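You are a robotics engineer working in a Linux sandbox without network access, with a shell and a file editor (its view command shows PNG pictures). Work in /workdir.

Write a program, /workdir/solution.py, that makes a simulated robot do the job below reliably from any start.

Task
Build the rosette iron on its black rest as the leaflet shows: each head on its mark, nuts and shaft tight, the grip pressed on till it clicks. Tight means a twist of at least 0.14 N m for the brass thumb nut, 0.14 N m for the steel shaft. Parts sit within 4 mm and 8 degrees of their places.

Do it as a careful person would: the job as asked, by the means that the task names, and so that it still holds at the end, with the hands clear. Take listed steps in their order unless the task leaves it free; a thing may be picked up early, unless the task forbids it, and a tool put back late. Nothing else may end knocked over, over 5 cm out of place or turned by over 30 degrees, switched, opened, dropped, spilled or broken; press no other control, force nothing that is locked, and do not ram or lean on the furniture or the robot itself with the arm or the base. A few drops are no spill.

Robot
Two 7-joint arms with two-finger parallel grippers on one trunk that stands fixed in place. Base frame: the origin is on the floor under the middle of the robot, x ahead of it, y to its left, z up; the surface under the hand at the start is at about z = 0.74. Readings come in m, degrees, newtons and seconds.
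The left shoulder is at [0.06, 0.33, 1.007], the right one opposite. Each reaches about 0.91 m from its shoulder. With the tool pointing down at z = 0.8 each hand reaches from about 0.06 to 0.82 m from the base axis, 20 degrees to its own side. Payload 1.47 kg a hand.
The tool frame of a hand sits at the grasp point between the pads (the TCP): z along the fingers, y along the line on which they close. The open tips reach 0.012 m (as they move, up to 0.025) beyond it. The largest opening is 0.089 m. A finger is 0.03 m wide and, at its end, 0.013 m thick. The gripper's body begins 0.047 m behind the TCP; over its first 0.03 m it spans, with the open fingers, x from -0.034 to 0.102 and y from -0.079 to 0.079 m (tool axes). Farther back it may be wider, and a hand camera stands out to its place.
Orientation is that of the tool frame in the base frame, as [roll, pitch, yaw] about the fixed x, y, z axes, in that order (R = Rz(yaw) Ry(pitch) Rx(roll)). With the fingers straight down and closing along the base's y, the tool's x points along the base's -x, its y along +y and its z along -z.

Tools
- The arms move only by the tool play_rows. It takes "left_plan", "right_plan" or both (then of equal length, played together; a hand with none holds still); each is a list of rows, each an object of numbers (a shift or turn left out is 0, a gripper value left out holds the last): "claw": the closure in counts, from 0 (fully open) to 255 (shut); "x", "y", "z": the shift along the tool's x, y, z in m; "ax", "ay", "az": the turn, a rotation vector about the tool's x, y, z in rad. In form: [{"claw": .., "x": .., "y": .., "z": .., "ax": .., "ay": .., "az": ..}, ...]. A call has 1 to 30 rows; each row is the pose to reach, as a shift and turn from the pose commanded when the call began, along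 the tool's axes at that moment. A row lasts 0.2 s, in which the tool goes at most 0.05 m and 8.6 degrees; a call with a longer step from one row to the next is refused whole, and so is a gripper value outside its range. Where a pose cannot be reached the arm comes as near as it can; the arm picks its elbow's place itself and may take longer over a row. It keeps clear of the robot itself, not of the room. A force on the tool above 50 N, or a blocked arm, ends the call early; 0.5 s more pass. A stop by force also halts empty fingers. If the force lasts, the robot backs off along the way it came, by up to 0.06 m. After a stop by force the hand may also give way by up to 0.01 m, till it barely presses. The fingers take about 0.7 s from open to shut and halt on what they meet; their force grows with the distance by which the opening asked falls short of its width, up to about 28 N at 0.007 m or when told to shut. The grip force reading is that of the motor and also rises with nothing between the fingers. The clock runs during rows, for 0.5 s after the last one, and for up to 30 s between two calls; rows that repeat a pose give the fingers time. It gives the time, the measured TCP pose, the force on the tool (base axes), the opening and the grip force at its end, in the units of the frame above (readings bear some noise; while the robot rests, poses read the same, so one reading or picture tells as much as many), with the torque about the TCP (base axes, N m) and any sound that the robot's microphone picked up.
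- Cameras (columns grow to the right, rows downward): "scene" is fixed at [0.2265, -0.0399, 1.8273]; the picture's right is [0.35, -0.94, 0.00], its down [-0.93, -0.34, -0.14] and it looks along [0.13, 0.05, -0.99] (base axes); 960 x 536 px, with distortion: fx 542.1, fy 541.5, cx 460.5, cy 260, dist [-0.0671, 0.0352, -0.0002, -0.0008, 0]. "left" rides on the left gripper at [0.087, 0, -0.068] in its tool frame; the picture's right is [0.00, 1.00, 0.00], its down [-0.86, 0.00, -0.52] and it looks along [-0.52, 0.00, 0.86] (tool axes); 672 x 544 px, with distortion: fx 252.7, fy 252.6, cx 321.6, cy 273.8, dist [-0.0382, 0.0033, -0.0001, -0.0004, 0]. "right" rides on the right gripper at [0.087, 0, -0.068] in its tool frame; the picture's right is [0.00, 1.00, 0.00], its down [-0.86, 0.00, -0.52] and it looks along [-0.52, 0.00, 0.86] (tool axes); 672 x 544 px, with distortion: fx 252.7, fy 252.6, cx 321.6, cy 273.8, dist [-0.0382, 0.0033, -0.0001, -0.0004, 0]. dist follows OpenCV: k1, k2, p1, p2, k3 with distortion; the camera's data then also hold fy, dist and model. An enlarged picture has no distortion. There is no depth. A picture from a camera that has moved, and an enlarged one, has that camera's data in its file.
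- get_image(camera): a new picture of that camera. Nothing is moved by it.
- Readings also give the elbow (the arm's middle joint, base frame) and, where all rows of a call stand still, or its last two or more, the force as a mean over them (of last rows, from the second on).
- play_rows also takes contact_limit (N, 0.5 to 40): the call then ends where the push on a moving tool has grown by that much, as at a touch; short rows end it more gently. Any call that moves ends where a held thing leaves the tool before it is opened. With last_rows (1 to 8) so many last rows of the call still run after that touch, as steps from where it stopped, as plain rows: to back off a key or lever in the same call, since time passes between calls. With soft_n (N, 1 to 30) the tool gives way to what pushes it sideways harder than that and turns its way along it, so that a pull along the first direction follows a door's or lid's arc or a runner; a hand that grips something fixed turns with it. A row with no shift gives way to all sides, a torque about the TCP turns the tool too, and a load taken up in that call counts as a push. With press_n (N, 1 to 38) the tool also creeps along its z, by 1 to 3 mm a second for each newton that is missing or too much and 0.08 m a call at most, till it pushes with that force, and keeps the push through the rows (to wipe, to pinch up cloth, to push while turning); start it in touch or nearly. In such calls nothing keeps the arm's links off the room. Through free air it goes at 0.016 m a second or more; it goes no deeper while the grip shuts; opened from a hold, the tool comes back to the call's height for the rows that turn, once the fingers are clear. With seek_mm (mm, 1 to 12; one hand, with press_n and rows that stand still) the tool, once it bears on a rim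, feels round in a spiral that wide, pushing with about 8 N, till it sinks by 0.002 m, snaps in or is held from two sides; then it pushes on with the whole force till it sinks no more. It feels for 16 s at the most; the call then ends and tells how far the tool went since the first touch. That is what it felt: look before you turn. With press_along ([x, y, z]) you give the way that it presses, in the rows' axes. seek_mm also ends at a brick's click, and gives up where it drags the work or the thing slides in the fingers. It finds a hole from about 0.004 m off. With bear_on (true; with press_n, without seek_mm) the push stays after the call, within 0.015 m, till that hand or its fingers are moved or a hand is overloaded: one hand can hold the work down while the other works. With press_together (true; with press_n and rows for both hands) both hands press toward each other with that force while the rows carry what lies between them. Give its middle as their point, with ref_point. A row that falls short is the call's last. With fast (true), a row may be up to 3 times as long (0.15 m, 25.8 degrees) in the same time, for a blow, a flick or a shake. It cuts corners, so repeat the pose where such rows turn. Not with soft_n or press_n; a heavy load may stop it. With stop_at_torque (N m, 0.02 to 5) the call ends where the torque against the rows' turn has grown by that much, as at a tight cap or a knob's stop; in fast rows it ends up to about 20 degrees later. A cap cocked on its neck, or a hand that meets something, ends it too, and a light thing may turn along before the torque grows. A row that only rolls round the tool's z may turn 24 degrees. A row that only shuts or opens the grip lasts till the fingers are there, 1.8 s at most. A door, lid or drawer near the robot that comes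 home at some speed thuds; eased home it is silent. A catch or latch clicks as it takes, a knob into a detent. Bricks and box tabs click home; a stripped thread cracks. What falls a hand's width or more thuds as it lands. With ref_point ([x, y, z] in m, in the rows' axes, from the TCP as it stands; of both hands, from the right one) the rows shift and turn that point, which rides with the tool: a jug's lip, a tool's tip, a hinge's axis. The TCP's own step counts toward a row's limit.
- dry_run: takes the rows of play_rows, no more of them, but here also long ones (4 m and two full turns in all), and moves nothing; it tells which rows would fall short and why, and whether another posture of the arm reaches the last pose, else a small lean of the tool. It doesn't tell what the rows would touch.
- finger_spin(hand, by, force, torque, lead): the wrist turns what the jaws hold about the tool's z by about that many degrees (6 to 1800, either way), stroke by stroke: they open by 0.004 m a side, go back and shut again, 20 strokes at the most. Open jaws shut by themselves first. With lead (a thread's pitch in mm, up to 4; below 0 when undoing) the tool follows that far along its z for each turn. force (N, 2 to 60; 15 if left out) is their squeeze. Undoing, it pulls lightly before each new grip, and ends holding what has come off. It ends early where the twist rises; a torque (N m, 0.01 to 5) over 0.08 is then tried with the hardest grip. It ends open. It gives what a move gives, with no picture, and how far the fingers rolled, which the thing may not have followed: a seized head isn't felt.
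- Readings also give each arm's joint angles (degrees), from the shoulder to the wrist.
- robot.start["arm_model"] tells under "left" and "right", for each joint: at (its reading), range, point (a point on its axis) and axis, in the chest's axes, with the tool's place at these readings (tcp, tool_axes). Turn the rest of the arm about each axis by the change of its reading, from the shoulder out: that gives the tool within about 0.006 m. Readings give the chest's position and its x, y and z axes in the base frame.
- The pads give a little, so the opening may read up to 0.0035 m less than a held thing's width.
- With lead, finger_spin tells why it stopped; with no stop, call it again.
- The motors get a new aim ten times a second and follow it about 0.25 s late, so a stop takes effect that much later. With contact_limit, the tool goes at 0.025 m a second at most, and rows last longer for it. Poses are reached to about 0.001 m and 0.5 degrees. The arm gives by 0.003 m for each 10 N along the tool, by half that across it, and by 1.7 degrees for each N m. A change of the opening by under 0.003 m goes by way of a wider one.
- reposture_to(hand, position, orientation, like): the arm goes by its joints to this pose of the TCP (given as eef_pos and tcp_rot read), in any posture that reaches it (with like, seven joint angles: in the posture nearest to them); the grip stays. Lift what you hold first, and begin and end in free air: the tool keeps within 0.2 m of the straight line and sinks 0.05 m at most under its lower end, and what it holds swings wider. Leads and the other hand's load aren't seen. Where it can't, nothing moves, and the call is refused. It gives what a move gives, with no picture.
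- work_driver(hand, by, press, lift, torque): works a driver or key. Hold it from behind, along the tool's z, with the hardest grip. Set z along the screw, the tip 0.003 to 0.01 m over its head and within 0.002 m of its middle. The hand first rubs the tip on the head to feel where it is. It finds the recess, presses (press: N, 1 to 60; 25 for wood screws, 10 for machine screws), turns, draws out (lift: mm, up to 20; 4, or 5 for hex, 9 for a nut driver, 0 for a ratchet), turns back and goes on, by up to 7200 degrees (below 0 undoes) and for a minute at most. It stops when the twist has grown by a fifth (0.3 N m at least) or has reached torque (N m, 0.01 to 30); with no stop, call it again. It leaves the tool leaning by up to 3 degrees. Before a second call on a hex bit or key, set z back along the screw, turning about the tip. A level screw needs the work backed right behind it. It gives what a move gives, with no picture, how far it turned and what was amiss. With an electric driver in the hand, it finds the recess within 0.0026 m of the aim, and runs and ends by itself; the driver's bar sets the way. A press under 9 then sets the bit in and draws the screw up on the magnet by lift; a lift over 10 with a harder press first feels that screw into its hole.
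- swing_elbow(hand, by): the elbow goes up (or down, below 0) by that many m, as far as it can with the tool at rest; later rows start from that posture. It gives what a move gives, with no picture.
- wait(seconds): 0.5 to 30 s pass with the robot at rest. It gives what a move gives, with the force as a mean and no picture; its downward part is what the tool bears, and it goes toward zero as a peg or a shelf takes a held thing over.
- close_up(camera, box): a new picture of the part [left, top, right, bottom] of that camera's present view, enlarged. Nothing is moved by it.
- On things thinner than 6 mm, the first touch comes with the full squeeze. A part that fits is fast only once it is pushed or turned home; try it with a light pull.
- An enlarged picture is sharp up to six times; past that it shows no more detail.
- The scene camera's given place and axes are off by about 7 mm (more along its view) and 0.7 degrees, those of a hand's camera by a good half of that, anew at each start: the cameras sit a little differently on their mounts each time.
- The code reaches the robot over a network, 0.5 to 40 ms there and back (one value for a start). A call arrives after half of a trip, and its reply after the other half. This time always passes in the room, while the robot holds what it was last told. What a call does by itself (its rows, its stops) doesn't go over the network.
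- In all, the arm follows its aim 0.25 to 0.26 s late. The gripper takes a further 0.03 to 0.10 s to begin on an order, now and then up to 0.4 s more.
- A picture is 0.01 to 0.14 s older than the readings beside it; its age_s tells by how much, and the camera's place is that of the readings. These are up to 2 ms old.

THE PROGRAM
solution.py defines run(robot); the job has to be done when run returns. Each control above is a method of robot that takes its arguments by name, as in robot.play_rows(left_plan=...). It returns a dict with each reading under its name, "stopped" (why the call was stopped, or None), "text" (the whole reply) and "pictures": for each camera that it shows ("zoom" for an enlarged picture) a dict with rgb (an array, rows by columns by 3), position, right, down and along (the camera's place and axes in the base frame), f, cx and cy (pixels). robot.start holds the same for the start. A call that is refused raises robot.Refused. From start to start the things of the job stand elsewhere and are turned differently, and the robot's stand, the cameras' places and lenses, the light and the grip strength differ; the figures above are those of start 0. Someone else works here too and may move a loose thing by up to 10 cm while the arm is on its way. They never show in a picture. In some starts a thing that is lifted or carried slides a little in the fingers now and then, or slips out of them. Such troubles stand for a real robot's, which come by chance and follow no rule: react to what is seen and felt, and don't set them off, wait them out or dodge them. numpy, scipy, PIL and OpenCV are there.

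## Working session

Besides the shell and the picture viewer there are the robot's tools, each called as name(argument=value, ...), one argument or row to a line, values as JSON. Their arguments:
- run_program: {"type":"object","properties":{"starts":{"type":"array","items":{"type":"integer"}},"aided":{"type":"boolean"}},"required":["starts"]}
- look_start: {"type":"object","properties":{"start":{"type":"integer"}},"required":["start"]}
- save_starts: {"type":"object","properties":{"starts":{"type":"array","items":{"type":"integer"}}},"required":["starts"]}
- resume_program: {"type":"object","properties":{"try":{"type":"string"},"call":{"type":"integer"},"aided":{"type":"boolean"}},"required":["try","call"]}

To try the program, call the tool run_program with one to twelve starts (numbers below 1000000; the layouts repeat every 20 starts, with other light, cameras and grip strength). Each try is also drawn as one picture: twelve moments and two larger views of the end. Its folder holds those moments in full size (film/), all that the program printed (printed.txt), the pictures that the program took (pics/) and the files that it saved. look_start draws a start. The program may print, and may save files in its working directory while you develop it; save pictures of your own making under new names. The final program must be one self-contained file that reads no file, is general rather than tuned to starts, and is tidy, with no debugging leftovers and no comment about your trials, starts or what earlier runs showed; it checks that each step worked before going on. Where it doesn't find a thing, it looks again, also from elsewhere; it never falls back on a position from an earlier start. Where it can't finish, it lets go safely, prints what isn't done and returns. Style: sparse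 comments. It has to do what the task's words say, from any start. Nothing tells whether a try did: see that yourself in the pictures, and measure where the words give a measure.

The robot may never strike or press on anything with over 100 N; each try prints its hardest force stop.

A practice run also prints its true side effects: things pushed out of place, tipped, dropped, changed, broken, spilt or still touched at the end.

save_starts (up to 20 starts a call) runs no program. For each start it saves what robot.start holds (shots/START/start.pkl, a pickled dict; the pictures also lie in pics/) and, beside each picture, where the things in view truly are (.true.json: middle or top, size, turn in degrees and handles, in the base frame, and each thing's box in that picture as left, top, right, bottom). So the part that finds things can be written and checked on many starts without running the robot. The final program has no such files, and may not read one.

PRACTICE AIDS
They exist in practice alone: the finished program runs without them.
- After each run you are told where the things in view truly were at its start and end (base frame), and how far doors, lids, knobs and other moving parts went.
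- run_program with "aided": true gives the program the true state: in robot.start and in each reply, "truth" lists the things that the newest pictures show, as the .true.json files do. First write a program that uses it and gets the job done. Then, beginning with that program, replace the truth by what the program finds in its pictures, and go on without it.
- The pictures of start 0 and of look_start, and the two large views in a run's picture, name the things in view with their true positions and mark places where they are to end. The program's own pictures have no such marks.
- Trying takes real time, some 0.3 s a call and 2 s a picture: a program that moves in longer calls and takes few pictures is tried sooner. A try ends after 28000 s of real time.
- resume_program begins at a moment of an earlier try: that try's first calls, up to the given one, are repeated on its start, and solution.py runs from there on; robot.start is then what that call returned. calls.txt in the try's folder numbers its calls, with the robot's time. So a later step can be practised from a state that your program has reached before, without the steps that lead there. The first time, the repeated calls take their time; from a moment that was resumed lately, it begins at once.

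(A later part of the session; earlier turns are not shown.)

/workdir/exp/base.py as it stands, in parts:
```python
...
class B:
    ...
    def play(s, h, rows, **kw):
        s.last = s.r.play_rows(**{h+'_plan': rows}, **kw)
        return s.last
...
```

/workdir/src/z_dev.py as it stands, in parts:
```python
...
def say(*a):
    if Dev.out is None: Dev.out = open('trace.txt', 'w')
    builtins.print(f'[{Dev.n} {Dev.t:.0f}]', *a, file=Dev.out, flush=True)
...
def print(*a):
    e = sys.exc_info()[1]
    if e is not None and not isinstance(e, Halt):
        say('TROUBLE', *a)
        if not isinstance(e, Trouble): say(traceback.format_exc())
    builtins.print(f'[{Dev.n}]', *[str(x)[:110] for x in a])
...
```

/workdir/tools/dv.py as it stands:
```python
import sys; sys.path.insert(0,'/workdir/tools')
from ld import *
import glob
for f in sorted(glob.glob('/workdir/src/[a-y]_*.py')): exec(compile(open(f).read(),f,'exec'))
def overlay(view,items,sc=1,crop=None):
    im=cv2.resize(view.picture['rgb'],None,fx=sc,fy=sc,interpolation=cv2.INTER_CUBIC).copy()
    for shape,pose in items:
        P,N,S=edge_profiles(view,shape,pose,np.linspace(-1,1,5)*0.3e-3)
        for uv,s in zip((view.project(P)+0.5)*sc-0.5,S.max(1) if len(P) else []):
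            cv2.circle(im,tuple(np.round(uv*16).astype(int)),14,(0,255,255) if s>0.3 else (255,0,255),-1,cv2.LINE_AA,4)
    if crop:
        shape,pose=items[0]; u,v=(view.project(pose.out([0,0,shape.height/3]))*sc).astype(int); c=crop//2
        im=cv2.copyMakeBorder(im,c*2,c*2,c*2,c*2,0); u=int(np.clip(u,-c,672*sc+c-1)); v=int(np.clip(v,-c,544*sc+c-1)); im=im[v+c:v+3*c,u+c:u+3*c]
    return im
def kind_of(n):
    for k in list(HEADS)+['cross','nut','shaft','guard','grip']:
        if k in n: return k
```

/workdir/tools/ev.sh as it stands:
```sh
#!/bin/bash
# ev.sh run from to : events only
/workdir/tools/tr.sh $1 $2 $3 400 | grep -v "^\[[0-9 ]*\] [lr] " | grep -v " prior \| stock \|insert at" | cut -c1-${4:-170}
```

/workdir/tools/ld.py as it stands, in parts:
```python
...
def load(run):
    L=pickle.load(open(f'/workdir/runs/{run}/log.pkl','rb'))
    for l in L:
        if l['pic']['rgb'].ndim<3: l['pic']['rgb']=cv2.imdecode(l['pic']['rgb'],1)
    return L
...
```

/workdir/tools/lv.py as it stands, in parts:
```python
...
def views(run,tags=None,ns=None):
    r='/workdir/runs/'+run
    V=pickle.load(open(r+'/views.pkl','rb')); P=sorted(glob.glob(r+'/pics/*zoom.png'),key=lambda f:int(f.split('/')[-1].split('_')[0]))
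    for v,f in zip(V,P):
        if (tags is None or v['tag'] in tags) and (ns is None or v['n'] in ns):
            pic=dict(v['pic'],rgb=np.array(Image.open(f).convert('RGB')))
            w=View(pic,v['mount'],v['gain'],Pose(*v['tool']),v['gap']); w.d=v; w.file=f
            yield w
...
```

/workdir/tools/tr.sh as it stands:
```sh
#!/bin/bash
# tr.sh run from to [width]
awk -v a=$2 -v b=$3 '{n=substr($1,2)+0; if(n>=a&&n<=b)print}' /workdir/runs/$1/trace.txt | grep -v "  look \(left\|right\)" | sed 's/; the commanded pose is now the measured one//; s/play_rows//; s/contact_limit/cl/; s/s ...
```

```bash
cd /workdir; tools/ev.sh 020_start43 100 1200 150 | grep -v "locate\|sits\|HEAD\|DONE" | cut -c1-140 | head -230
```

```text
[103 158] released flower [489.9 179.5 748.8] yaw 59.9 tilt 0.3 lean 1
[104 158] STEP place wheel
[110 168] measure wheel [491.9 527.6 739.6] yaw 32.9 tilt 0.0 score 0.61 ERR [-0.1 -0.4 -0.4] tyaw 0.1 ttilt 0
[113 175] picked left wheel [-0. -0.5 46. ] yaw -59.8 tilt 179.9 lean 0
[117 182] hold wheel [-0.5 -0.6 46. ] yaw -59.8 tilt 179.8 score 1.46 ERR [ 0.2 0.1 -0.2] tyaw 0.1 ttilt 0
[122 191] inserted wheel 4.0
[125 193] hold wheel [-0.5 -0.4 46. ] yaw -59.1 tilt 179.4 score 1.47 ERR [ 0.8 -0.4 -0.9] tyaw -0.3 ttilt 1
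[138 211] inserted wheel 0.5
[140 213] released wheel [490.4 100.7 749.1] yaw -0.2 tilt 0.3 lean 1
[141 213] STEP place star
[149 225] measure star [468.5 358.4 744.4] yaw 64.3 tilt 0.0 score 0.65 ERR [ 2.5 -2.6 -0.6] tyaw -0.3 ttilt 0
[153 233] picked left star [-0.4 -0.6 47.2] yaw -89.9 tilt 179.9 lean 0
[157 238] hold star [-0.8 -0.6 46.9] yaw -90.1 tilt 179.8 score 1.35 ERR [ 2.1 -1.6 0. ] tyaw -0.1 ttilt 0
[162 247] inserted star 3.8
[165 249] hold star [-0.8 -0.5 46.8] yaw -89.8 tilt 179.7 score 1.43 ERR [ 3. -1.3 -0.5] tyaw 0.7 ttilt 0
[167 255] inserted star 0.2
[169 258] released star [410.6 180.8 748.8] yaw 71.8 tilt 0.3 lean 0
[170 258] STEP place heart
[175 265] measure heart [661.8 409.9 739.6] yaw -72.1 tilt 0.0 score 0.62 ERR [ 1.8 -5.1 -0.4] tyaw 0.1 ttilt 0
[178 272] picked left heart [-0.4 -0.6 43.7] yaw 105.0 tilt 179.9 lean 0
[181 277] hold heart [-0.6 -0.4 43.4] yaw 105.1 tilt 179.9 score 1.33 ERR [ 5.2 -0.2 -0.6] tyaw 0.2 ttilt 0
[183 283] inserted heart 0.4
[185 286] released heart [409.8 100.6 749. ] yaw -0.1 tilt 0.2 lean 0
[186 286] STEP place cross
[195 301] measure cross [ 475.2 -105. 747.6] yaw -0.0 tilt 0.0 score 0.72 ERR [ 0.2 0. -0.4] tyaw 0.0 ttilt 0
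[198 306] picked right cross [-2.7 -0. 29.8] yaw 89.9 tilt 179.7 lean 0
[202 311] hold cross [-3.1 0.5 29.9] yaw 89.5 tilt 179.8 score 1.43 ERR [ 0.5 -0.2 -0.3] tyaw -0.4 ttilt 0
[205 321] inserted cross -0.2
[208 324] released cross [451.5 139.4 794.7] yaw -0.1 tilt 0.0 lean 0
[209 324] STEP place flower nut
[219 340] measure nut [372.8 16.4 750.1] yaw 115.7 tilt 89.6 score 0.36 ERR [ 0.7 -0.6 0.2] tyaw -0.0 ttilt 90
[225 355] picked left nut [ 5.5 -0.5 24.1] yaw 179.4 tilt 108.1 lean 18
[229 361] hold nut [ 5. -0.5 24.4] yaw 179.4 tilt 107.7 score 1.55 ERR [ 0.7 0.1 -0.8] tyaw 0.0 ttilt 46
[233 372] released nut [385.4 -18.5 753.7] yaw 103.4 tilt 45.4 lean 27
[237 376] LOST nut truth [([0.386, -0.022, 0.754], 0), ([0.429, -0.183, 0.754], 0), ([0.551, -0.185, 0.754], 0), ([0.667, -0.176, 0.746], 0)
[243 385] measure nut [386.1 -22.7 747.2] yaw -79.5 tilt 0.0 score 0.46 ERR [ 0.1 -0.7 -0.8] tyaw 0.0 ttilt 0
[248 396] picked left nut [-0.7 -0.5 27.4] yaw 15.0 tilt 180.0 lean 0
[248 396] DROP nut row 5
[250 400] TROUBLE a nut on the flower head: the nut slipped (made)
[255 404] LOST nut truth [([0.429, 0.039, 0.746], 180), ([0.429, -0.183, 0.754], 0), ([0.551, -0.185, 0.754], 0), ([0.667, -0.176, 0.746], 0
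[259 410] LOST nut truth [([0.429, 0.039, 0.746], 180), ([0.429, -0.183, 0.754], 0), ([0.551, -0.185, 0.754], 0), ([0.667, -0.176, 0.746], 0
[259 410] STEP place flower nut
[267 422] measure nut [429. 37.7 752.2] yaw 179.8 tilt 180.0 score 0.45 ERR [ 0. -1.3 0.2] tyaw 0.0 ttilt 180
[270 436] picked left nut [-4. -0.5 14.8] yaw 90.2 tilt 5.9 lean 6
[275 445] hold nut [-4.6 -0.5 14.8] yaw 90.2 tilt 6.4 score 1.52 ERR [ 0.3 -0.4 -0.3] tyaw 0.0 ttilt 120
[278 455] released nut [429.1 -18.1 763.1] yaw -43.4 tilt 120.4 lean 66
[280 459] LOST nut truth [([0.443, -0.005, 0.754], 180), ([0.429, -0.183, 0.754], 0), ([0.551, -0.185, 0.754], 0), ([0.667, -0.176, 0.746], 
[285 466] measure nut [443.7 -4.9 760. ] yaw 119.9 tilt 180.0 score 0.56 ERR [ 0.7 0.1 -0. ] tyaw -0.0 ttilt 180
[288 477] picked left nut [-0.6 -0.5 16.5] yaw -74.8 tilt 6.0 lean 6
[290 482] hold nut [-0.7 -0.5 16.6] yaw -74.9 tilt 6.4 score 1.72 ERR [ 0.9 -0.2 -0.9] tyaw -0.0 ttilt 140
[293 491] released nut [393.8 -39.6 763.8] yaw 30.4 tilt 139.6 lean 34
[297 496] LOST nut truth [([0.387, -0.034, 0.754], 180), ([0.429, -0.183, 0.754], 0), ([0.551, -0.185, 0.754], 0), ([0.667, -0.176, 0.746], 
[305 506] measure nut [388. -34.6 760.3] yaw -99.9 tilt 180.0 score 0.46 ERR [ 1. -0.6 0.3] tyaw 0.0 ttilt 180
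[308 517] picked left nut [-0.8 -0.5 14.5] yaw 60.3 tilt 5.9 lean 6
[311 523] hold nut [-1.4 -0.5 14.8] yaw 60.2 tilt 5.2 score 1.89 ERR [ 0.2 -1.2 -0.5] tyaw -0.0 ttilt 125
[314 532] released nut [389.1 -41. 765. ] yaw 0.8 tilt 125.8 lean 49
[318 537] LOST nut truth [([0.393, -0.025, 0.754], 180), ([0.429, -0.183, 0.754], 0), ([0.551, -0.185, 0.754], 0), ([0.667, -0.176, 0.746], 
[325 546] measure nut [392.9 -25.4 759.8] yaw 179.9 tilt 180.0 score 0.57 ERR [-0.1 -0.4 -0.2] tyaw 0.0 ttilt 180
[328 557] picked left nut [ 1.6 -0.5 17.2] yaw -105.1 tilt 5.9 lean 6
[332 564] hold nut [ 1.7 -0.6 17.1] yaw -105.1 tilt 6.3 score 1.58 ERR [ 0.6 -0.2 -0.7] tyaw -0.0 ttilt 140
[335 574] released nut [396.8 -32.4 763.8] yaw 54.7 tilt 139.5 lean 34
[338 577] LOST nut truth [([0.391, -0.024, 0.754], 180), ([0.429, -0.183, 0.754], 0), ([0.551, -0.185, 0.754], 0), ([0.667, -0.176, 0.746], 
[346 588] measure nut [391.3 -23.9 759.7] yaw -79.8 tilt 180.0 score 0.46 ERR [ 0.3 0.1 -0.3] tyaw -0.0 ttilt 180
[349 598] picked left nut [-0.1 -0.5 16.8] yaw 29.9 tilt 5.8 lean 6
[354 607] hold nut [-1.2 -0.5 16.8] yaw 29.8 tilt 4.8 score 1.93 ERR [ 0.6 -0.2 -0.7] tyaw 0.0 ttilt 120
[359 618] released nut [390.5 -31.1 764. ] yaw 25.3 tilt 121.0 lean 54
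[363 623] LOST nut truth [([0.397, -0.015, 0.754], 180), ([0.429, -0.183, 0.754], 0), ([0.551, -0.185, 0.754], 0), ([0.667, -0.176, 0.746], 
[369 631] measure nut [397.6 -15.3 759.7] yaw 179.9 tilt 180.0 score 0.58 ERR [ 0.6 -0.3 -0.3] tyaw 0.0 ttilt 180
[372 643] picked left nut [-0.7 -0.5 15.9] yaw -105.0 tilt 6.2 lean 6
[377 652] hold nut [-0.4 -0.5 15.9] yaw -105.1 tilt 6.7 score 1.61 ERR [ 0.5 -0.1 -0.2] tyaw 0.0 ttilt 140
[382 663] released nut [397.5 -20.6 764.2] yaw 55.5 tilt 139.5 lean 34
[384 665] LOST nut truth [([0.391, -0.014, 0.754], 180), ([0.429, -0.183, 0.754], 0), ([0.551, -0.185, 0.754], 0), ([0.667, -0.176, 0.746], 
[391 674] measure nut [391.4 -14.1 760.5] yaw -120.0 tilt 180.0 score 0.45 ERR [ 0.4 -0.1 0.5] tyaw -0.0 ttilt 180
[394 686] picked left nut [ 1.2 -0.5 16.2] yaw 74.8 tilt 5.9 lean 6
[398 692] hold nut [ 0.7 -0.5 16.3] yaw 74.8 tilt 6.3 score 1.55 ERR [ 0.4 -0.9 -0.1] tyaw 0.0 ttilt 140
[402 702] released nut [392.8 -15.2 764.1] yaw -124.6 tilt 139.7 lean 34
[405 706] LOST nut truth [([0.384, -0.006, 0.754], 180), ([0.429, -0.183, 0.754], 0), ([0.551, -0.185, 0.754], 0), ([0.667, -0.176, 0.746], 
[405 706] TROUBLE a nut on the flower head: the nut could not be taken upright
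[405 706] STEP place flower nut
[411 714] measure nut [384.4 -6.5 759.9] yaw -20.1 tilt 180.0 score 0.45 ERR [ 0.4 -0.5 -0.1] tyaw -0.0 ttilt 180
[414 726] picked left nut [-2.7 -0.5 17.5] yaw -30.1 tilt 6.1 lean 6
[419 735] hold nut [-3.8 -0.5 17.6] yaw -30.3 tilt 5.4 score 1.93 ERR [ 0.3 -0.6 -1.1] tyaw 0.0 ttilt 125
[422 743] released nut [384.9 -20.9 766.2] yaw 118.2 tilt 125.8 lean 49
[426 748] LOST nut truth [([0.388, -0.011, 0.754], 180), ([0.429, -0.183, 0.754], 0), ([0.551, -0.185, 0.754], 0), ([0.667, -0.176, 0.746], 
[434 758] measure nut [388.1 -11.3 760.1] yaw 179.7 tilt 180.0 score 0.58 ERR [ 0.1 -0.3 0.1] tyaw 0.0 ttilt 180
[437 766] picked left nut [ 1. -0.5 15. ] yaw -105.1 tilt 6.1 lean 6
[442 774] hold nut [ 1. -0.5 15.1] yaw -105.2 tilt 6.5 score 1.61 ERR [ 0.3 -0.8 -0.7] tyaw 0.0 ttilt 140
[447 785] released nut [389.9 -18.3 764.1] yaw 55.4 tilt 139.6 lean 34
[449 788] LOST nut truth [([0.381, -0.013, 0.754], 180), ([0.429, -0.183, 0.754], 0), ([0.551, -0.185, 0.754], 0), ([0.667, -0.176, 0.746], 
[453 794] measure nut [381.4 -13.4 760.3] yaw -179.9 tilt 180.0 score 0.46 ERR [ 0.4 -0.4 0.3] tyaw -0.0 ttilt 180
[456 803] picked left nut [-1.1 -0.5 15.5] yaw 134.6 tilt 6.0 lean 6
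[460 810] hold nut [-1.9 -0.6 15.7] yaw 134.7 tilt 5.2 score 1.83 ERR [ 0.3 -0.9 0.1] tyaw -0.0 ttilt 125
[464 821] released nut [384.5 -19. 764.1] yaw -46.7 tilt 125.7 lean 49
[466 824] LOST nut truth [([0.387, -0.005, 0.754], 180), ([0.429, -0.183, 0.754], 0), ([0.551, -0.185, 0.754], 0), ([0.667, -0.176, 0.746], 
[470 829] measure nut [387.1 -5.4 759.7] yaw 179.9 tilt 180.0 score 0.58 ERR [ 0.1 -0.4 -0.3] tyaw 0.0 ttilt 180
[473 840] picked left nut [ 0.2 -0.5 15.1] yaw -104.9 tilt 5.8 lean 6
[475 846] TROUBLE a nut on the flower head: the nut slipped
[479 851] LOST nut truth [([0.397, -0.03, 0.754], 180), ([0.429, -0.183, 0.754], 0), ([0.551, -0.185, 0.754], 0), ([0.667, -0.176, 0.746], 0
[479 851] STEP place flower nut
[485 858] measure nut [397.8 -31. 760.5] yaw -102.7 tilt 180.0 score 0.46 ERR [ 0.8 -1. 0.5] tyaw 0.0 ttilt 180
[488 868] picked left nut [-2.7 -0.5 14.4] yaw 59.9 tilt 6.0 lean 6
[493 877] hold nut [-3.3 -0.5 15. ] yaw 59.9 tilt 5.4 score 1.90 ERR [ 0.4 -0.3 0.5] tyaw 0.0 ttilt 125
[496 886] released nut [398.4 -37.9 764.1] yaw 1.9 tilt 125.4 lean 49
[498 889] LOST nut truth [([0.403, -0.021, 0.754], 180), ([0.429, -0.183, 0.754], 0), ([0.551, -0.185, 0.754], 0), ([0.667, -0.176, 0.746], 
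[502 894] measure nut [403.8 -21.7 759.7] yaw 179.6 tilt 180.0 score 0.59 ERR [ 0.8 -0.7 -0.3] tyaw 0.0 ttilt 180
[505 903] picked left nut [ 1.1 -0.5 15.1] yaw -104.7 tilt 5.9 lean 6
[510 912] hold nut [ 1.4 -0.6 15.1] yaw -104.7 tilt 6.4 score 1.63 ERR [-0.1 -1.2 -0.2] tyaw 0.0 ttilt 140
[513 921] released nut [408.4 -27.5 763.8] yaw 55.2 tilt 139.5 lean 34
[515 923] LOST nut truth [([0.402, -0.022, 0.754], 180), ([0.429, -0.183, 0.754], 0), ([0.551, -0.185, 0.754], 0), ([0.667, -0.176, 0.746], 
[520 930] measure nut [402. -22.5 759.7] yaw -79.9 tilt 180.0 score 0.45 ERR [ 0. -0.5 -0.3] tyaw 0.0 ttilt 180
[523 941] picked left nut [-2.4 -0.5 15.9] yaw 30.3 tilt 6.1 lean 6
[526 947] hold nut [-3.4 -0.5 16. ] yaw 30.4 tilt 5.2 score 1.79 ERR [ 0.9 0.2 -1.1] tyaw 0.0 ttilt 125
[529 957] released nut [410.1 -23.1 763. ] yaw 149.3 tilt 125.8 lean 49
[533 962] LOST nut truth [([0.392, -0.027, 0.754], 180), ([0.429, -0.183, 0.754], 0), ([0.551, -0.185, 0.754], 0), ([0.667, -0.176, 0.746], 
[540 970] measure nut [392.7 -26.9 759.5] yaw 180.0 tilt 180.0 score 0.46 ERR [ 0.7 0.1 -0.5] tyaw -0.0 ttilt 180
[543 979] picked left nut [-0.8 -0.5 17.9] yaw 15.2 tilt 6.1 lean 6
[547 985] hold nut [-1.2 -0.5 18. ] yaw 15.3 tilt 5.1 score 1.87 ERR [ 0.9 -0.6 -1.8] tyaw 0.0 ttilt 125
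[552 996] released nut [395. -29.1 763.1] yaw 168.0 tilt 126.0 lean 49
[556 1001] LOST nut truth [([0.379, -0.033, 0.754], 180), ([0.429, -0.183, 0.754], 0), ([0.551, -0.185, 0.754], 0), ([0.667, -0.176, 0.746],
[562 1009] measure nut [379.2 -33.2 759.4] yaw 179.9 tilt 180.0 score 0.46 ERR [ 0.2 -0.2 -0.6] tyaw 0.0 ttilt 180
[565 1018] picked left nut [ 1.6 -0.5 15.7] yaw 15.2 tilt 6.5 lean 6
[569 1024] hold nut [ 0.7 -0.5 15.6] yaw 15.2 tilt 5.5 score 1.79 ERR [ 0.1 -0.5 -1.6] tyaw -0.0 ttilt 125
[573 1035] released nut [389.7 -32. 766.1] yaw 167.1 tilt 126.0 lean 49
[577 1040] LOST nut truth [([0.375, -0.036, 0.754], 180), ([0.429, -0.183, 0.754], 0), ([0.551, -0.185, 0.754], 0), ([0.667, -0.176, 0.746],
[584 1050] measure nut [375. -36.3 760.2] yaw 179.9 tilt 180.0 score 0.46 ERR [ 0. -0.3 0.2] tyaw 0.0 ttilt 180
[588 1062] picked left nut [-0.3 -0.5 16.9] yaw 15.1 tilt 5.9 lean 6
[591 1067] hold nut [-0.7 -0.5 17.3] yaw 15.1 tilt 5.1 score 1.72 ERR [ 0. -0. -0.9] tyaw -0.0 ttilt 125
[596 1079] released nut [392.6 -34.7 763.9] yaw 167.0 tilt 125.8 lean 49
[600 1084] LOST nut truth [([0.373, -0.04, 0.754], 180), ([0.429, -0.183, 0.754], 0), ([0.551, -0.185, 0.754], 0), ([0.667, -0.176, 0.746], 
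[608 1094] measure nut [373.2 -40.3 759.7] yaw -97.6 tilt 180.0 score 0.46 ERR [ 0.2 -0.3 -0.3] tyaw 0.0 ttilt 180
[612 1107] picked left nut [ 0.6 -0.5 17.5] yaw -60.3 tilt 5.9 lean 6
[614 1112] hold nut [ 0.8 -0.6 17.4] yaw -60.2 tilt 6.3 score 1.65 ERR [ 0.8 -0.5 -0.8] tyaw -0.0 ttilt 140
[617 1121] released nut [389.4 -43.3 763.7] yaw 17.9 tilt 139.6 lean 34
[619 1124] LOST nut truth [([0.38, -0.035, 0.754], 180), ([0.429, -0.183, 0.754], 0), ([0.551, -0.185, 0.754], 0), ([0.667, -0.176, 0.746], 
[619 1124] TROUBLE a nut on the flower head: the nut could not be taken upright
[619 1124] STEP place flower nut
[623 1129] measure nut [380.6 -35.5 759.5] yaw 180.0 tilt 180.0 score 0.46 ERR [ 0.6 -0.5 -0.5] tyaw -0.0 ttilt 180
[626 1138] picked left nut [-1.6 -0.5 15.8] yaw 135.1 tilt 6.1 lean 6
[631 1147] hold nut [-2.8 -0.5 15.7] yaw 135.1 tilt 5.2 score 1.95 ERR [-0.3 -0.4 -0.5] tyaw -0.0 ttilt 125
[636 1158] released nut [387. -43.8 763.4] yaw -48.8 tilt 126.0 lean 49
[638 1161] LOST nut truth [([0.393, -0.028, 0.754], 180), ([0.429, -0.183, 0.754], 0), ([0.551, -0.185, 0.754], 0), ([0.667, -0.176, 0.746],
[646 1170] measure nut [393.2 -28.5 759.6] yaw 179.7 tilt 180.0 score 0.58 ERR [ 0.2 -0.5 -0.4] tyaw -0.0 ttilt 180
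[649 1179] picked left nut [ 0.2 -0.5 14.9] yaw -104.9 tilt 5.9 lean 6
[654 1187] hold nut [ 0.3 -0.6 14.9] yaw -104.9 tilt 6.4 score 1.66 ERR [ 0.3 -0.2 -0.3] tyaw 0.0 ttilt 140
[657 1197] released nut [397.3 -33.9 764.7] yaw 54.2 tilt 139.6 lean 34
[661 1201] LOST nut truth [([0.391, -0.029, 0.754], 180), ([0.432, -0.185, 0.754], 0), ([0.554, -0.187, 0.754], 0), ([0.667, -0.176, 0.746],
[668 1210] measure nut [392.2 -30.1 760.3] yaw -79.9 tilt 180.0 score 0.47 ERR [ 1.2 -1.1 0.3] tyaw 0.0 ttilt 180
[671 1221] picked left nut [ 1.7 -0.5 16. ] yaw 30.3 tilt 6.1 lean 6
[671 1221] DROP nut row 5
[673 1225] TROUBLE a nut on the flower head: the nut slipped (made)
[678 1232] hold nut [ 1.1 -0.5 16.3] yaw 30.2 tilt 5.3 score 1.88 ERR [ 0.2 -0.9 0.2] tyaw -0.0 ttilt 121
[681 1242] released nut [390.5 -44.7 766.2] yaw 23.8 tilt 121.1 lean 54
[685 1247] LOST nut truth [([0.396, -0.025, 0.754], 180), ([0.432, -0.185, 0.754], 0), ([0.554, -0.187, 0.754], 0), ([0.667, -0.176, 0.746],
[685 1247] STEP place flower nut
[693 1257] measure nut [396.9 -25.6 759.9] yaw 179.9 tilt 180.0 score 0.58 ERR [ 0.9 -0.6 -0.1] tyaw -0.0 ttilt 180
[696 1268] picked left nut [ 0.1 -0.5 16.5] yaw -104.8 tilt 6.0 lean 6
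[699 1275] hold nut [ 0.3 -0.6 16.5] yaw -104.9 tilt 6.5 score 1.66 ERR [ 0.4 -0.5 -0.9] tyaw 0.0 ttilt 140
[704 1286] released nut [398.3 -30.8 763.8] yaw 55.0 tilt 139.7 lean 34
[707 1290] LOST nut truth [([0.393, -0.025, 0.754], 180), ([0.432, -0.185, 0.754], 0), ([0.554, -0.187, 0.754], 0), ([0.667, -0.176, 0.746],
[714 1298] measure nut [394. -25.5 760.3] yaw -102.7 tilt 180.0 score 0.46 ERR [ 1. -0.5 0.3] tyaw -0.0 ttilt 180
[717 1308] picked left nut [-1.7 -0.5 14.8] yaw 60.1 tilt 6.1 lean 6
[720 1314] hold nut [-2.5 -0.5 15. ] yaw 60.0 tilt 5.2 score 1.73 ERR [-0.2 -1. -0.4] tyaw -0.0 ttilt 120
[724 1324] released nut [395.1 -32. 764.3] yaw 0.1 tilt 121.1 lean 54
[726 1327] LOST nut truth [([0.395, -0.012, 0.754], 180), ([0.432, -0.185, 0.754], 0), ([0.554, -0.187, 0.754], 0), ([0.667, -0.176, 0.746],
[732 1336] measure nut [395. -11.9 759.3] yaw 179.6 tilt 180.0 score 0.57 ERR [ 0. 0.1 -0.7] tyaw 0.0 ttilt 180
[735 1347] picked left nut [ 2.1 -0.5 15.7] yaw -104.9 tilt 6.2 lean 6
[737 1353] TROUBLE a nut on the flower head: the nut slipped
[740 1356] LOST nut truth [([0.495, 0.014, 0.751], 141), ([0.432, -0.185, 0.754], 0), ([0.554, -0.187, 0.754], 0), ([0.667, -0.176, 0.746], 
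[740 1356] STEP place flower nut
[745 1363] measure nut [495. 17.1 755.3] yaw 101.1 tilt 141.1 score 0.35 ERR [ 0. -0.6 -0.4] tyaw 0.0 ttilt 141
[751 1376] TROUBLE a nut on the flower head: the fingers met something beside the nut
[751 1376] STEP place flower nut
[762 1393] measure nut [ 667.5 -176.2 739.3] yaw -39.4 tilt 0.0 score 0.43 ERR [ 0.5 -0.2 -0.7] tyaw -0.0 ttilt 0
[765 1403] picked right nut [-0.3 0.2 26. ] yaw 45.0 tilt 179.9 lean 0
[766 1405] TROUBLE a nut on the flower head: the nut slipped
[771 1410] LOST nut truth [([0.495, 0.014, 0.751], 141), ([0.432, -0.185, 0.754], 0), ([0.554, -0.187, 0.754], 0), ([0.65, -0.211, 0.75], 90
[771 1410] STEP place flower nut
[779 1420] measure nut [ 647.9 -216.6 751.1] yaw -117.8 tilt 93.3 score 0.33 ERR [ 0.6 -0.3 0.8] tyaw -0.0 ttilt 90
[786 1435] picked right nut [ 6.8 0.2 22.8] yaw -12.2 tilt 89.8 lean 3
[789 1443] hold nut [ 7.8 0.2 24. ] yaw -177.2 tilt 90.8 score 1.59 ERR [ 0.7 -0.2 -0.7] tyaw -0.0 ttilt 87
[794 1454] released nut [ 660.4 -207. 750.7] yaw -170.6 tilt 88.8 lean 0
[798 1458] LOST nut truth [([0.496, 0.013, 0.751], 148), ([0.438, -0.188, 0.754], 0), ([0.56, -0.189, 0.754], 0), ([0.653, -0.209, 0.75], 90
[806 1469] measure nut [ 560.3 -189. 748.3] yaw 60.2 tilt 0.0 score 0.56 ERR [ 0.3 -0. 0.3] tyaw -0.0 ttilt 0
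[809 1478] picked right nut [-0.8 0.2 26. ] yaw -30.1 tilt 179.7 lean 0
[811 1482] hold nut [-0.4 0.4 26.1] yaw -30.2 tilt 179.9 score 1.80 ERR [ 0.6 -0.3 -0.2] tyaw -0.0 ttilt 0
[816 1492] inserted nut 16.2
[820 1495] hold nut [-0.4 0.4 26. ] yaw -30.2 tilt 179.8 score 1.73 ERR [0.4 0.5 0.2] tyaw 0.0 ttilt 1
[824 1505] inserted nut 6.2
[826 1507] released nut [491. 179.2 805.1] yaw 90.0 tilt 0.2 lean 0
[827 1507] STEP tighten_nut flower nut
[869 1608] STEP place star nut
[876 1621] measure nut [ 661.1 -208.2 736.2] yaw 161.1 tilt 67.0 score 0.26 ERR [ 2.8 2.4 -11.4] tyaw 0.0 ttilt 90
[876 1621] TROUBLE a nut on the star head: the right hand has no room or reach there
[876 1621] STEP place star nut
[884 1637] measure nut [ 438.2 -187.9 747.6] yaw 20.3 tilt 0.0 score 0.54 ERR [ 0.2 0.1 -0.4] tyaw 0.0 ttilt 0
[887 1646] picked right nut [ 0.3 0.4 28.2] yaw 0.2 tilt 180.0 lean 0
[888 1649] TROUBLE a nut on the star head: the nut slipped
[893 1654] LOST nut truth [([0.496, 0.013, 0.751], 148), ([0.465, -0.307, 0.746], 180), ([0.653, -0.209, 0.75], 90)] known [([0.495, 0.014, 
[896 1658] LOST nut truth [([0.496, 0.013, 0.751], 148), ([0.465, -0.307, 0.746], 180), ([0.653, -0.209, 0.75], 90)] known [([0.496, 0.013, 
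[896 1658] STEP place star nut
[902 1667] measure nut [ 465. -306.7 751.7] yaw 180.0 tilt 180.0 score 0.56 ERR [-0. 0.3 -0.3] tyaw 0.0 ttilt 180
[902 1667] TROUBLE a nut on the star head: the right hand has no room or reach there
[902 1667] STEP place star nut
[906 1693] TROUBLE a nut on the star head: the nut is not where it was
[906 1693] STEP place star nut
[910 1699] measure nut [496.1 16.2 756.5] yaw 99.7 tilt 147.7 score 0.43 ERR [-0.1 -0. 0.4] tyaw -0.0 ttilt 148
[914 1710] picked right nut [ 5.4 0.4 19.3] yaw -12.6 tilt 36.0 lean 4
[917 1715] hold nut [ 5.9 0.4 19.5] yaw -13.7 tilt 36.2 score 1.80 ERR [ 0.8 -0.3 -0.3] tyaw 0.0 ttilt 125
[922 1726] released nut [450.2 -12.5 763.6] yaw 58.1 tilt 124.7 lean 19
[926 1730] LOST nut truth [([0.443, -0.026, 0.754], 180), ([0.465, -0.307, 0.746], 180), ([0.653, -0.209, 0.75], 90)] known [([0.656, -0.207
[934 1740] measure nut [443.2 -26.5 760.2] yaw -179.9 tilt 180.0 score 0.57 ERR [ 0.2 -0.5 0.2] tyaw -0.0 ttilt 180
[937 1749] picked right nut [-1. 0.4 16.5] yaw -134.7 tilt 5.9 lean 6
[940 1756] hold nut [-1. 0.4 17. ] yaw -134.6 tilt 5.0 score 1.65 ERR [-0.7 -0.2 -0.2] tyaw 0.0 ttilt 125
[944 1766] released nut [421.5 -66.3 764. ] yaw -54.0 tilt 125.8 lean 49
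[948 1771] LOST nut truth [([0.403, -0.071, 0.754], 180), ([0.465, -0.307, 0.746], 180), ([0.653, -0.209, 0.75], 90)] known [([0.656, -0.207
[956 1780] measure nut [403.3 -70.9 760. ] yaw -160.6 tilt 180.0 score 0.45 ERR [0.3 0.1 0. ] tyaw -0.0 ttilt 180
[959 1790] picked right nut [ 0.8 0.4 17.4] yaw -30.1 tilt 6.1 lean 6
[962 1796] hold nut [ 1.3 0.5 17.4] yaw -30.0 tilt 6.5 score 1.45 ERR [ 0.2 -0.9 -0.7] tyaw 0.0 ttilt 140
[965 1805] released nut [410.5 -68.3 763.6] yaw 73.9 tilt 139.5 lean 34
[967 1808] LOST nut truth [([0.402, -0.075, 0.754], 180), ([0.465, -0.307, 0.746], 180), ([0.653, -0.209, 0.75], 90)] known [([0.656, -0.207
[973 1816] measure nut [402.2 -75.5 759.7] yaw 0.1 tilt 180.0 score 0.54 ERR [ 0.2 -0.5 -0.3] tyaw -0.0 ttilt 180
[976 1825] picked right nut [ 1.8 0.4 17.5] yaw 30.0 tilt 6.1 lean 6
[976 1825] DROP nut row 6
[978 1829] TROUBLE a nut on the star head: the nut slipped (made)
[981 1832] LOST nut truth [([0.414, -0.077, 0.758], 90), ([0.465, -0.307, 0.746], 180), ([0.653, -0.209, 0.75], 90)] known [([0.656, -0.207,
[981 1832] STEP place star nut
[985 1837] measure nut [418.1 -74.1 755.8] yaw -137.6 tilt 82.2 score 0.31 ERR [-0.2 -1.2 -1.3] tyaw -0.0 ttilt 90
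[991 1849] picked right nut [ 5.4 0.4 25.2] yaw -179.3 tilt 120.0 lean 22
[995 1855] hold nut [ 6.1 0.4 25.4] yaw -179.6 tilt 111.8 score 1.59 ERR [-1.6 -1.4 -1.7] tyaw -0.0 ttilt 43
[997 1858] hold nut [ 6.1 0.4 25.4] yaw -179.5 tilt 111.7 score 1.52 ERR [-1.6 -1.5 -1. ] tyaw -0.0 ttilt 40
```

```bash
cd /workdir; grep -H -B2 "left the tool" runs/*/trace.txt | grep -v "look \|prior" | sed 's/runs\///; s/trace.txt//; s/play_rows//; s/   */ /g; s/q \[[^]]*\]//; s/F \[[^]]*\] Mz [-0-9.]*//' | cut -c1-230 | head -80; python3 - <<'E'
import pickle
s=pickle.load(open('/workdir/shots/0/start.pkl','rb'))
for h in ('left','right'):
    print(s['arm_model'][h]['range'])
E
```

```text
013_start22/-[225 407] l 12 {'contact_limit': 4} [ 515. -122.1 765.2] [-179.8, 0.1, -89.8]  gap 0.0364  
013_start22/-[226 408] l 1 [ 515.1 -122.2 765.3] [-179.8, 0.1, -89.8]  gap 0.0215  
013_start22/:[227 411] l 10 [463.5 -41.8 874.6] [-179.5, -0.1, -74.5]  gap 0.0001  stopped in row 7 (left hand): the held thing left the tool; the commanded pose is now the measured one
013_start22/:[227 411] TROUBLE the left arm did not get through: stopped in row 7 (left hand): the held thing left the tool; the commanded pose is now the measured one
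--
013_start22/-[234 426] r 10 {'contact_limit': 4} [ 636.6 -360.6 775.7] [-180.0, -0.1, -73.3]  gap 0.0367  
013_start22/-[235 427] r 1 [ 637.1 -360.1 775.7] [-180.0, -0.1, -73.3]  gap 0.0203  
013_start22/:[236 429] r 18 [ 586.7 -273.4 886.6] [-179.9, 0.0, -60.2]  gap 0.0  stopped in row 7 (right hand): the held thing left the tool; the commanded pose is now the measured one
013_start22/:[236 429] TROUBLE the right arm did not get through: stopped in row 7 (right hand): the held thing left the tool; the commanded pose is now the measured one
--
013_start22/-[292 524] r 12 {'contact_limit': 4} [ 516.3 -124.9 766.3] [179.8, 0.2, -74.6]  gap 0.0358  
013_start22/-[293 525] r 1 [ 516.2 -124.9 766.2] [180.0, -0.3, -74.5]  gap 0.0209  
013_start22/:[294 527] r 9 [502.5 -83.4 874.4] [179.7, -0.1, -59.3]  gap 0.0002  stopped in row 7 (right hand): the held thing left the tool; the commanded pose is now the measured one
013_start22/:[294 527] TROUBLE the right arm did not get through: stopped in row 7 (right hand): the held thing left the tool; the commanded pose is now the measured one
--
013_start26/-[182 367] r 11 {'contact_limit': 4} [ 702.9 -433.3 770.7] [180.0, -0.1, -20.1]  gap 0.0401  hardest press of base, trunk or arm so far: 75 N
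013_start26/-[183 368] r 1 [ 703. -433.2 770.8] [180.0, -0.1, -20.1]  gap 0.02  hardest press of base, trunk or arm so far: 75 N
013_start26/:[184 370] r 21 [ 644. -343.8 917.4] [-179.7, -0.2, -16.2]  gap 0.0  hardest press of base, trunk or arm so far: 75 N | stopped in row 8 (right hand): the held thing left the tool; the commanded pose is now the measure
013_start26/:[184 370] TROUBLE the right arm did not get through: stopped in row 8 (right hand): the held thing left the tool; the commanded pose is now the measured one
--
013_start26/-[455 976] r 19 {'contact_limit': 4} [ 520.4 -218.6 810.2] [-179.9, 0.0, -30.0]  gap 0.0357  hardest press of base, trunk or arm so far: 75 N
013_start26/-[456 977] r 1 [ 520.4 -218.8 810.2] [-180.0, 0.0, -30.0]  gap 0.0129  hardest press of base, trunk or arm so far: 75 N
013_start26/:[457 979] r 13 [ 469. -129.4 908. ] [-179.9, 0.0, -17.2]  gap 0.0001  hardest press of base, trunk or arm so far: 75 N | stopped in row 8 (right hand): the held thing left the tool; the commanded pose is now the measu
013_start26/:[457 979] TROUBLE the right arm did not get through: stopped in row 8 (right hand): the held thing left the tool; the commanded pose is now the measured one
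--
013_start26/-[557 1147] r 13 {'contact_limit': 4} [ 588.1 -348.7 765.4] [177.2, 8.3, -45.5]  gap 0.0758  hardest press of base, trunk or arm so far: 75 N
013_start26/-[558 1148] r 1 [ 588.7 -348. 765.7] [177.1, 8.3, -45.1]  gap 0.0558  hardest press of base, trunk or arm so far: 75 N
013_start26/:[559 1152] r 17 [402.1 -13.8 989.5] [-179.8, 0.1, -0.1]  gap 0.0  heard: thud | hardest press of base, trunk or arm so far: 75 N | stopped in row 17 (right hand): the held thing left the tool; the commanded pose is no
013_start26/:[559 1152] TROUBLE the right arm did not get through: stopped in row 17 (right hand): the held thing left the tool; the commanded pose is now the measured one
--
013_start29/-[198 349] l 7 [539.7 132.7 823.6] [-179.8, 0.0, 97.9]  gap 0.0303  
013_start29/-[199 350] l 2 [539.9 132.6 823.7] [-179.8, -0.1, 97.7]  gap 0.0303  
013_start29/:[200 352] l 11 {'stop_at_torque': 0.08, 'press_n': 3} [540.6 132.2 821.5] [-179.8, -0.1, 34.0]  gap 0.0  stopped in row 5 (left hand): the held thing left the tool; the commanded pose is now the measured one
--
013_start29/-[202 353] l 1 [540.5 132. 821.5] [-179.8, -0.1, 34.0]  gap 0.0288  
013_start29/-[203 354] l 2 [540.4 131.4 825.3] [179.8, -0.2, 34.0]  gap 0.0288  
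013_start29/:[204 356] l 21 {'stop_at_torque': 0.12, 'press_n': 3} [540.2 131.7 819. ] [179.8, -0.2, 31.1]  gap 0.0  stopped in row 4 (left hand): the held thing left the tool; the commanded pose is now the measured one
--
013_start34/-[196 346] l 10 [539.9 133.2 826.6] [-179.8, -0.2, 97.4]  gap 0.0315  
013_start34/-[197 347] l 2 [540.4 133.1 826.9] [-179.6, -0.4, 97.4]  gap 0.031  
013_start34/:[198 348] l 11 {'stop_at_torque': 0.08, 'press_n': 3} [540.7 129.5 824.3] [-179.6, -0.3, 97.5]  gap 0.0211  stopped in row 1 (left hand): the held thing left the tool; the commanded pose is now the measured one
--
014_start43/-[92 140] l 14 {'contact_limit': 4} [470. 360.1 787.9] [179.8, 0.0, 4.4]  gap 0.0357  
014_start43/-[93 141] l 1 [470. 360. 787.9] [179.8, 0.0, 4.4]  gap 0.0117  
014_start43/:[94 144] l 12 [413.9 180.3 823.3] [-179.9, 0.2, 11.9]  gap 0.0  heard: thud | stopped in row 12 (left hand): the held thing left the tool; the commanded pose is now the measured one
014_start43/:[94 144] TROUBLE the left arm did not get through: stopped in row 12 (left hand): the held thing left the tool; the commanded pose is now the measured one
--
014_start59/-[111 181] r 10 {'contact_limit': 4} [ 356.4 -284.2 778.5] [-179.1, -7.0, 84.2]  gap 0.0403  
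014_start59/-[112 182] r 1 [ 356.5 -284.2 777.5] [-179.1, -7.0, 84.2]  gap 0.0201  
014_start59/:[113 184] r 16 [ 365.7 -207.4 882.6] [-179.5, -5.4, 85.4]  gap 0.0002  stopped in row 7 (right hand): the held thing left the tool; the commanded pose is now the measured one
014_start59/:[113 184] TROUBLE the right arm did not get through: stopped in row 7 (right hand): the held thing left the tool; the commanded pose is now the measured one
--
014_start59/-[146 247] l 13 {'contact_limit': 4} [576. 70.4 767.6] [179.7, 0.2, 0.3]  gap 0.0355  
014_start59/-[147 248] l 1 [576. 70.3 767.4] [-179.9, -0.1, 0.3]  gap 0.0209  
014_start59/:[148 250] l 12 [454.8 104.1 875.6] [-180.0, -0.7, -8.4]  gap 0.0  stopped in row 8 (left hand): the held thing left the tool; the commanded pose is now the measured one
014_start59/:[148 250] TROUBLE the left arm did not get through: stopped in row 8 (left hand): the held thing left the tool; the commanded pose is now the measured one
--
014_start59/-[156 262] l 13 {'contact_limit': 4} [563.6 127.6 767.8] [178.8, -8.0, 45.5]  gap 0.0359  
014_start59/-[157 263] l 1 [563.6 127.5 767.7] [178.8, -8.0, 45.0]  gap 0.0211  
014_start59/:[158 266] l 11 [378.4 135.6 875.4] [180.0, -0.6, 30.5]  gap 0.0002  heard: thud | stopped in row 10 (left hand): the held thing left the tool; the commanded pose is now the measured one
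014_start59/:[158 266] TROUBLE the left arm did not get through: stopped in row 10 (left hand): the held thing left the tool; the commanded pose is now the measured one
--
014_start59/-[351 669] r 15 [541. -66.2 806.9] [179.9, -37.9, -32.1]  gap 0.0211  stopped in row 15 (right hand): the force on the tool passed its limit at 50 N (the readings are from after the stop); the commanded pose is now the
014_start59/-[351 669] TROUBLE the right arm did not get through: stopped in row 15 (right hand): the force on the tool passed its limit at 50 N (the readings are from after the stop); the commanded pose is now the measured one
014_start59/:[352 671] r 9 [528.7 -61.1 846.7] [178.9, -37.7, -31.0]  gap 0.0  stopped in row 7 (right hand): the held thing left the tool; the commanded pose is now the measured one
014_start59/:[352 671] TROUBLE the right arm did not get through: stopped in row 7 (right hand): the held thing left the tool; the commanded pose is now the measured one
--
014_start59/-[503 944] r 19 {'contact_limit': 4} [ 534.9 -142.6 810.3] [-179.9, 0.2, 30.0]  gap 0.0357  
014_start59/-[504 945] r 1 [ 534.9 -142.7 810.2] [-179.9, 0.2, 30.0]  gap 0.0128  
014_start59/:[505 948] r 12 [486.8 -63.1 911.2] [-179.9, 0.2, 40.3]  gap 0.0001  stopped in row 7 (right hand): the held thing left the tool; the commanded pose is now the measured one
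014_start59/:[505 948] TROUBLE the right arm did not get through: stopped in row 7 (right hand): the held thing left the tool; the commanded pose is now the measured one
--
020_start22/-[685 1678] r 1 [632. -54.8 763.3] [-179.8, 0.1, -59.9]  gap 0.0544  
020_start22/-[685 1678] picked right guard [-0.5 0.9 15.5] yaw 120.2 tilt 0.1 lean 0
020_start22/:[686 1682] r 15 [630.2 -55.8 982.8] [-178.9, 0.2, -59.9]  gap 0.0001  stopped in row 7 (right hand): the held thing left the tool; the commanded pose is now the measured one
--
020_start43/-[473 840] picked left nut [ 0.2 -0.5 15.1] yaw -104.9 tilt 5.8 lean 6
020_start43/-[474 843] l 12 [391. -16.4 889.5] [-161.9, 10.6, 8.2]  gap 0.0204  
020_start43/:[475 846] l 11 [393.1 -24.8 827.3] [179.9, 34.1, -46.5]  gap 0.0  heard: thud | stopped in row 11 (left hand): the held thing left the tool; the commanded pose is now the measured one
--
[[-175.0, 175.0], [-116.0, 118.0], [-175.0, 175.0], [-3.0, 181.0], [-175.0, 175.0], [-95.0, 178.0], [-175.0, 175.0]]
[[-175.0, 175.0], [-116.0, 118.0], [-175.0, 175.0], [-3.0, 181.0], [-175.0, 175.0], [-95.0, 178.0], [-175.0, 175.0]]
```

```bash
cd /workdir; python3 - <<'E'
import pickle
v=pickle.load(open('/workdir/runs/020_start62/views.pkl','rb'))
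for x in v:
    if 374<=x['n']<=376:
        for t in x['truth']: print(t)
        break
E
cat tools/lv.py tools/ja.py; cat tools/t_plan.py | head -60
```

```text
{'name': 'star head', 'centre': [0.411, 0.027, 0.782], 'size': [0.057, 0.054, 0.066], 'yaw': -162.0, 'tilt': 0, 'foot_top_z': [0.749, 0.815]}
{'name': 'heart head', 'centre': [0.406, -0.05, 0.782], 'size': [0.058, 0.049, 0.066], 'yaw': -91.0, 'tilt': 0, 'foot_top_z': [0.749, 0.815]}
{'name': 'wheel head', 'centre': [0.491, -0.049, 0.782], 'size': [0.06, 0.06, 0.066], 'yaw': -89.0, 'tilt': 0, 'foot_top_z': [0.749, 0.815]}
{'name': 'flower head', 'centre': [0.49, 0.031, 0.782], 'size': [0.054, 0.06, 0.066], 'yaw': -29.0, 'tilt': 0, 'foot_top_z': [0.749, 0.815]}
{'name': 'steel cross', 'centre': [0.451, -0.01, 0.81], 'size': [0.1, 0.1, 0.03], 'yaw': -89.0, 'tilt': 0, 'foot_top_z': [0.795, 0.825]}
{'name': 'copper splash guard', 'centre': [0.63, -0.056, 0.745], 'size': [0.056, 0.053, 0.01], 'yaw': 54.0, 'tilt': 0, 'foot_top_z': [0.74, 0.75]}
{'name': 'brass thumb nut', 'centre': [0.411, 0.029, 0.805], 'size': [0.021, 0.02, 0.012], 'yaw': 170.0, 'tilt': 0, 'foot_top_z': [0.799, 0.811]}
{'name': 'brass thumb nut', 'centre': [0.411, -0.05, 0.805], 'size': [0.021, 0.02, 0.012], 'yaw': -21.0, 'tilt': 0, 'foot_top_z': [0.799, 0.811]}
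{'name': 'brass thumb nut', 'centre': [0.491, -0.049, 0.805], 'size': [0.021, 0.02, 0.012], 'yaw': 128.0, 'tilt': 0, 'foot_top_z': [0.799, 0.811]}
{'name': 'brass thumb nut', 'centre': [0.49, 0.031, 0.805], 'size': [0.021, 0.02, 0.012], 'yaw': -11.0, 'tilt': 0, 'foot_top_z': [0.799, 0.811]}
{'name': 'steel shaft', 'centre': [0.641, -0.292, 0.753], 'size': [0.023, 0.022, 0.102], 'yaw': 134.0, 'tilt': 100, 'foot_top_z': [0.732, 0.774]}
{'name': 'wooden grip', 'centre': [0.595, 0.034, 0.782], 'size': [0.027, 0.027, 0.084], 'yaw': -45.0, 'tilt': 0, 'foot_top_z': [0.74, 0.824]}
{'name': 'green drying board', 'centre': [0.492, -0.291, 0.759], 'size': [0.23, 0.28, 0.038], 'yaw': -77.0, 'tilt': 0, 'foot_top_z': [0.74, 0.778]}
{'name': 'green silicone mat', 'centre': [0.461, 0.263, 0.742], 'size': [0.19, 0.2, 0.005], 'yaw': -90.0, 'tilt': 0, 'foot_top_z': [0.74, 0.745]}
{'name': 'yellow mould pin', 'centre': [0.546, -0.505, 0.78], 'size': [0.013, 0.013, 0.064], 'yaw': -90.0, 'tilt': 2, 'foot_top_z': [0.748, 0.812]}
{'name': 'black iron rest', 'centre': [0.45, -0.01, 0.746], 'size': [0.16, 0.16, 0.013], 'yaw': -90.0, 'tilt': 0, 'foot_top_z': [0.74, 0.753]}
import sys; sys.path.insert(0,'/workdir/tools')
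from dv import *
import pickle,glob
from PIL import Image
def views(run,tags=None,ns=None):
    r='/workdir/runs/'+run
    V=pickle.load(open(r+'/views.pkl','rb')); P=sorted(glob.glob(r+'/pics/*zoom.png'),key=lambda f:int(f.split('/')[-1].split('_')[0]))
    for v,f in zip(V,P):
        if (tags is None or v['tag'] in tags) and (ns is None or v['n'] in ns):
            pic=dict(v['pic'],rgb=np.array(Image.open(f).convert('RGB')))
            w=View(pic,v['mount'],v['gain'],Pose(*v['tool']),v['gap']); w.d=v; w.file=f
            yield w
def save(ims,cols,name='/workdir/v/m.png',sc=1):
    H=max(i.shape[0] for i in ims);W=max(i.shape[1] for i in ims); rows=-(-len(ims)//cols)
    M=np.zeros((rows*H,cols*W,3),np.uint8)
    for k,im in enumerate(ims): M[k//cols*H:k//cols*H+im.shape[0],k%cols*W:k%cols*W+im.shape[1]]=im
    if sc!=1: M=cv2.resize(M,None,fx=sc,fy=sc,interpolation=cv2.INTER_AREA)
    Image.fromarray(M).save(name)
import sys,time; sys.path.insert(0,'/workdir/tools')
from lv import *
class R: pass
def job_at(run,n):
    s=int(run.split('start')[1]); r=R(); r.start=pickle.load(open(f'/workdir/shots/{s%20}/start.pkl','rb')); j=Job(r)
    V=pickle.load(open(f'/workdir/runs/{run}/views.pkl','rb')); V=[v for v in V if v['n']<=n]
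    rest=Pose(*[v for v in V if v['rest']][-1]['rest']); j.bench=Bench(rest)
    for arm,away in zip(j.arms,(0.34,-0.48)):
        arm.home=pointing_down([0.42,rest.p[1]+away,1.04],0); arm.wall=j.bench.high[1]-5*MM; arm.aim=arm.home; arm.rest=rest
    for w in views(run,['look_over'],[v['n'] for v in V]): j.bench.note_ground(Search(w,j.bench))
    v=V[-1]; j.last=v
    j.bench.loose=[Thing(k,Pose(p,R_),s) for k,p,R_,s in v['loose']]
    j.bench.built={k:Thing(a,Pose(p,R_)) for k,(a,p,R_) in v['built'].items()}
    for a in j.arms:
        if a.hand==v['hand']: a.aim=Pose(*v['tool'])
    return j
def hmap(j,name='/workdir/v/m.png'):
    H=j.bench.heights(); im=cv2.applyColorMap(np.uint8(np.clip(np.sqrt(np.maximum(H-BENCH,0)/0.15),0,1)*255),cv2.COLORMAP_JET)[...,::-1]
    im=np.ascontiguousarray(im.transpose(1,0,2)[::-1,::-1]); Image.fromarray(im).resize((im.shape[1]*3//2,im.shape[0]*3//2),0).save(name)
import sys,time; sys.path.insert(0,'/workdir/tools')
from dv import *
import pickle
class R: pass
def job_for(n):
    r=R(); r.start=pickle.load(open(f'/workdir/shots/{n}/start.pkl','rb')); j=Job(r); T=truth0(n)
    rest=([t for k,t in T.items() if 'rest' in k]+[dict(centre=[0.45,0.09])])[0]
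    j.bench=Bench(upright([*rest['centre'][:2],POCKETS],0))
    for arm,away in zip(j.arms,(0.34,-0.48)):
        arm.home=pointing_down([0.42,j.bench.rest.p[1]+away,1.04],0); arm.wall=j.bench.high[1]-5*MM; arm.aim=arm.home; arm.rest=j.bench.rest
    for k,t in T.items():
        kind=kind_of(k)
        if kind: j.bench.loose.append(Thing(kind,upright([*t['centre'][:2],max(t['foot_top_z'][0],0.74)],t['yaw']+90)))
    j.bench.ground['wood'][:]=1
    return j
if __name__=='__main__':
  for n in range(20):
    j=job_for(n); out=[]; t0=time.time()
    for th in j.bench.loose:
        seat=j.bench.rest*SEATS[th.kind] if th.kind in HEADS else j.bench.rest.raised(0.06)
        arm=min(j.arms,key=lambda a:j.effort(a,th,seat))
        try:
            tool=j.plan_grasp(arm,th,seat); h=tool.inverse()*th.pose
            if askew(h)>1 or j.spare(arm,seat.p)<0: out.append(f'{th.kind}{th.pose.p[:2]} {arm.hand[0]} lean {askew(h):.0f} hold {h.p*1e3} there {j.spare(arm,seat.p):.2f}')
        except Trouble as e: out.append(f'{th.kind}{th.pose.p[:2]} {arm.hand[0]} FAIL')
    print(n,len(j.bench.loose),f'{time.time()-t0:.1f}s',out)
```

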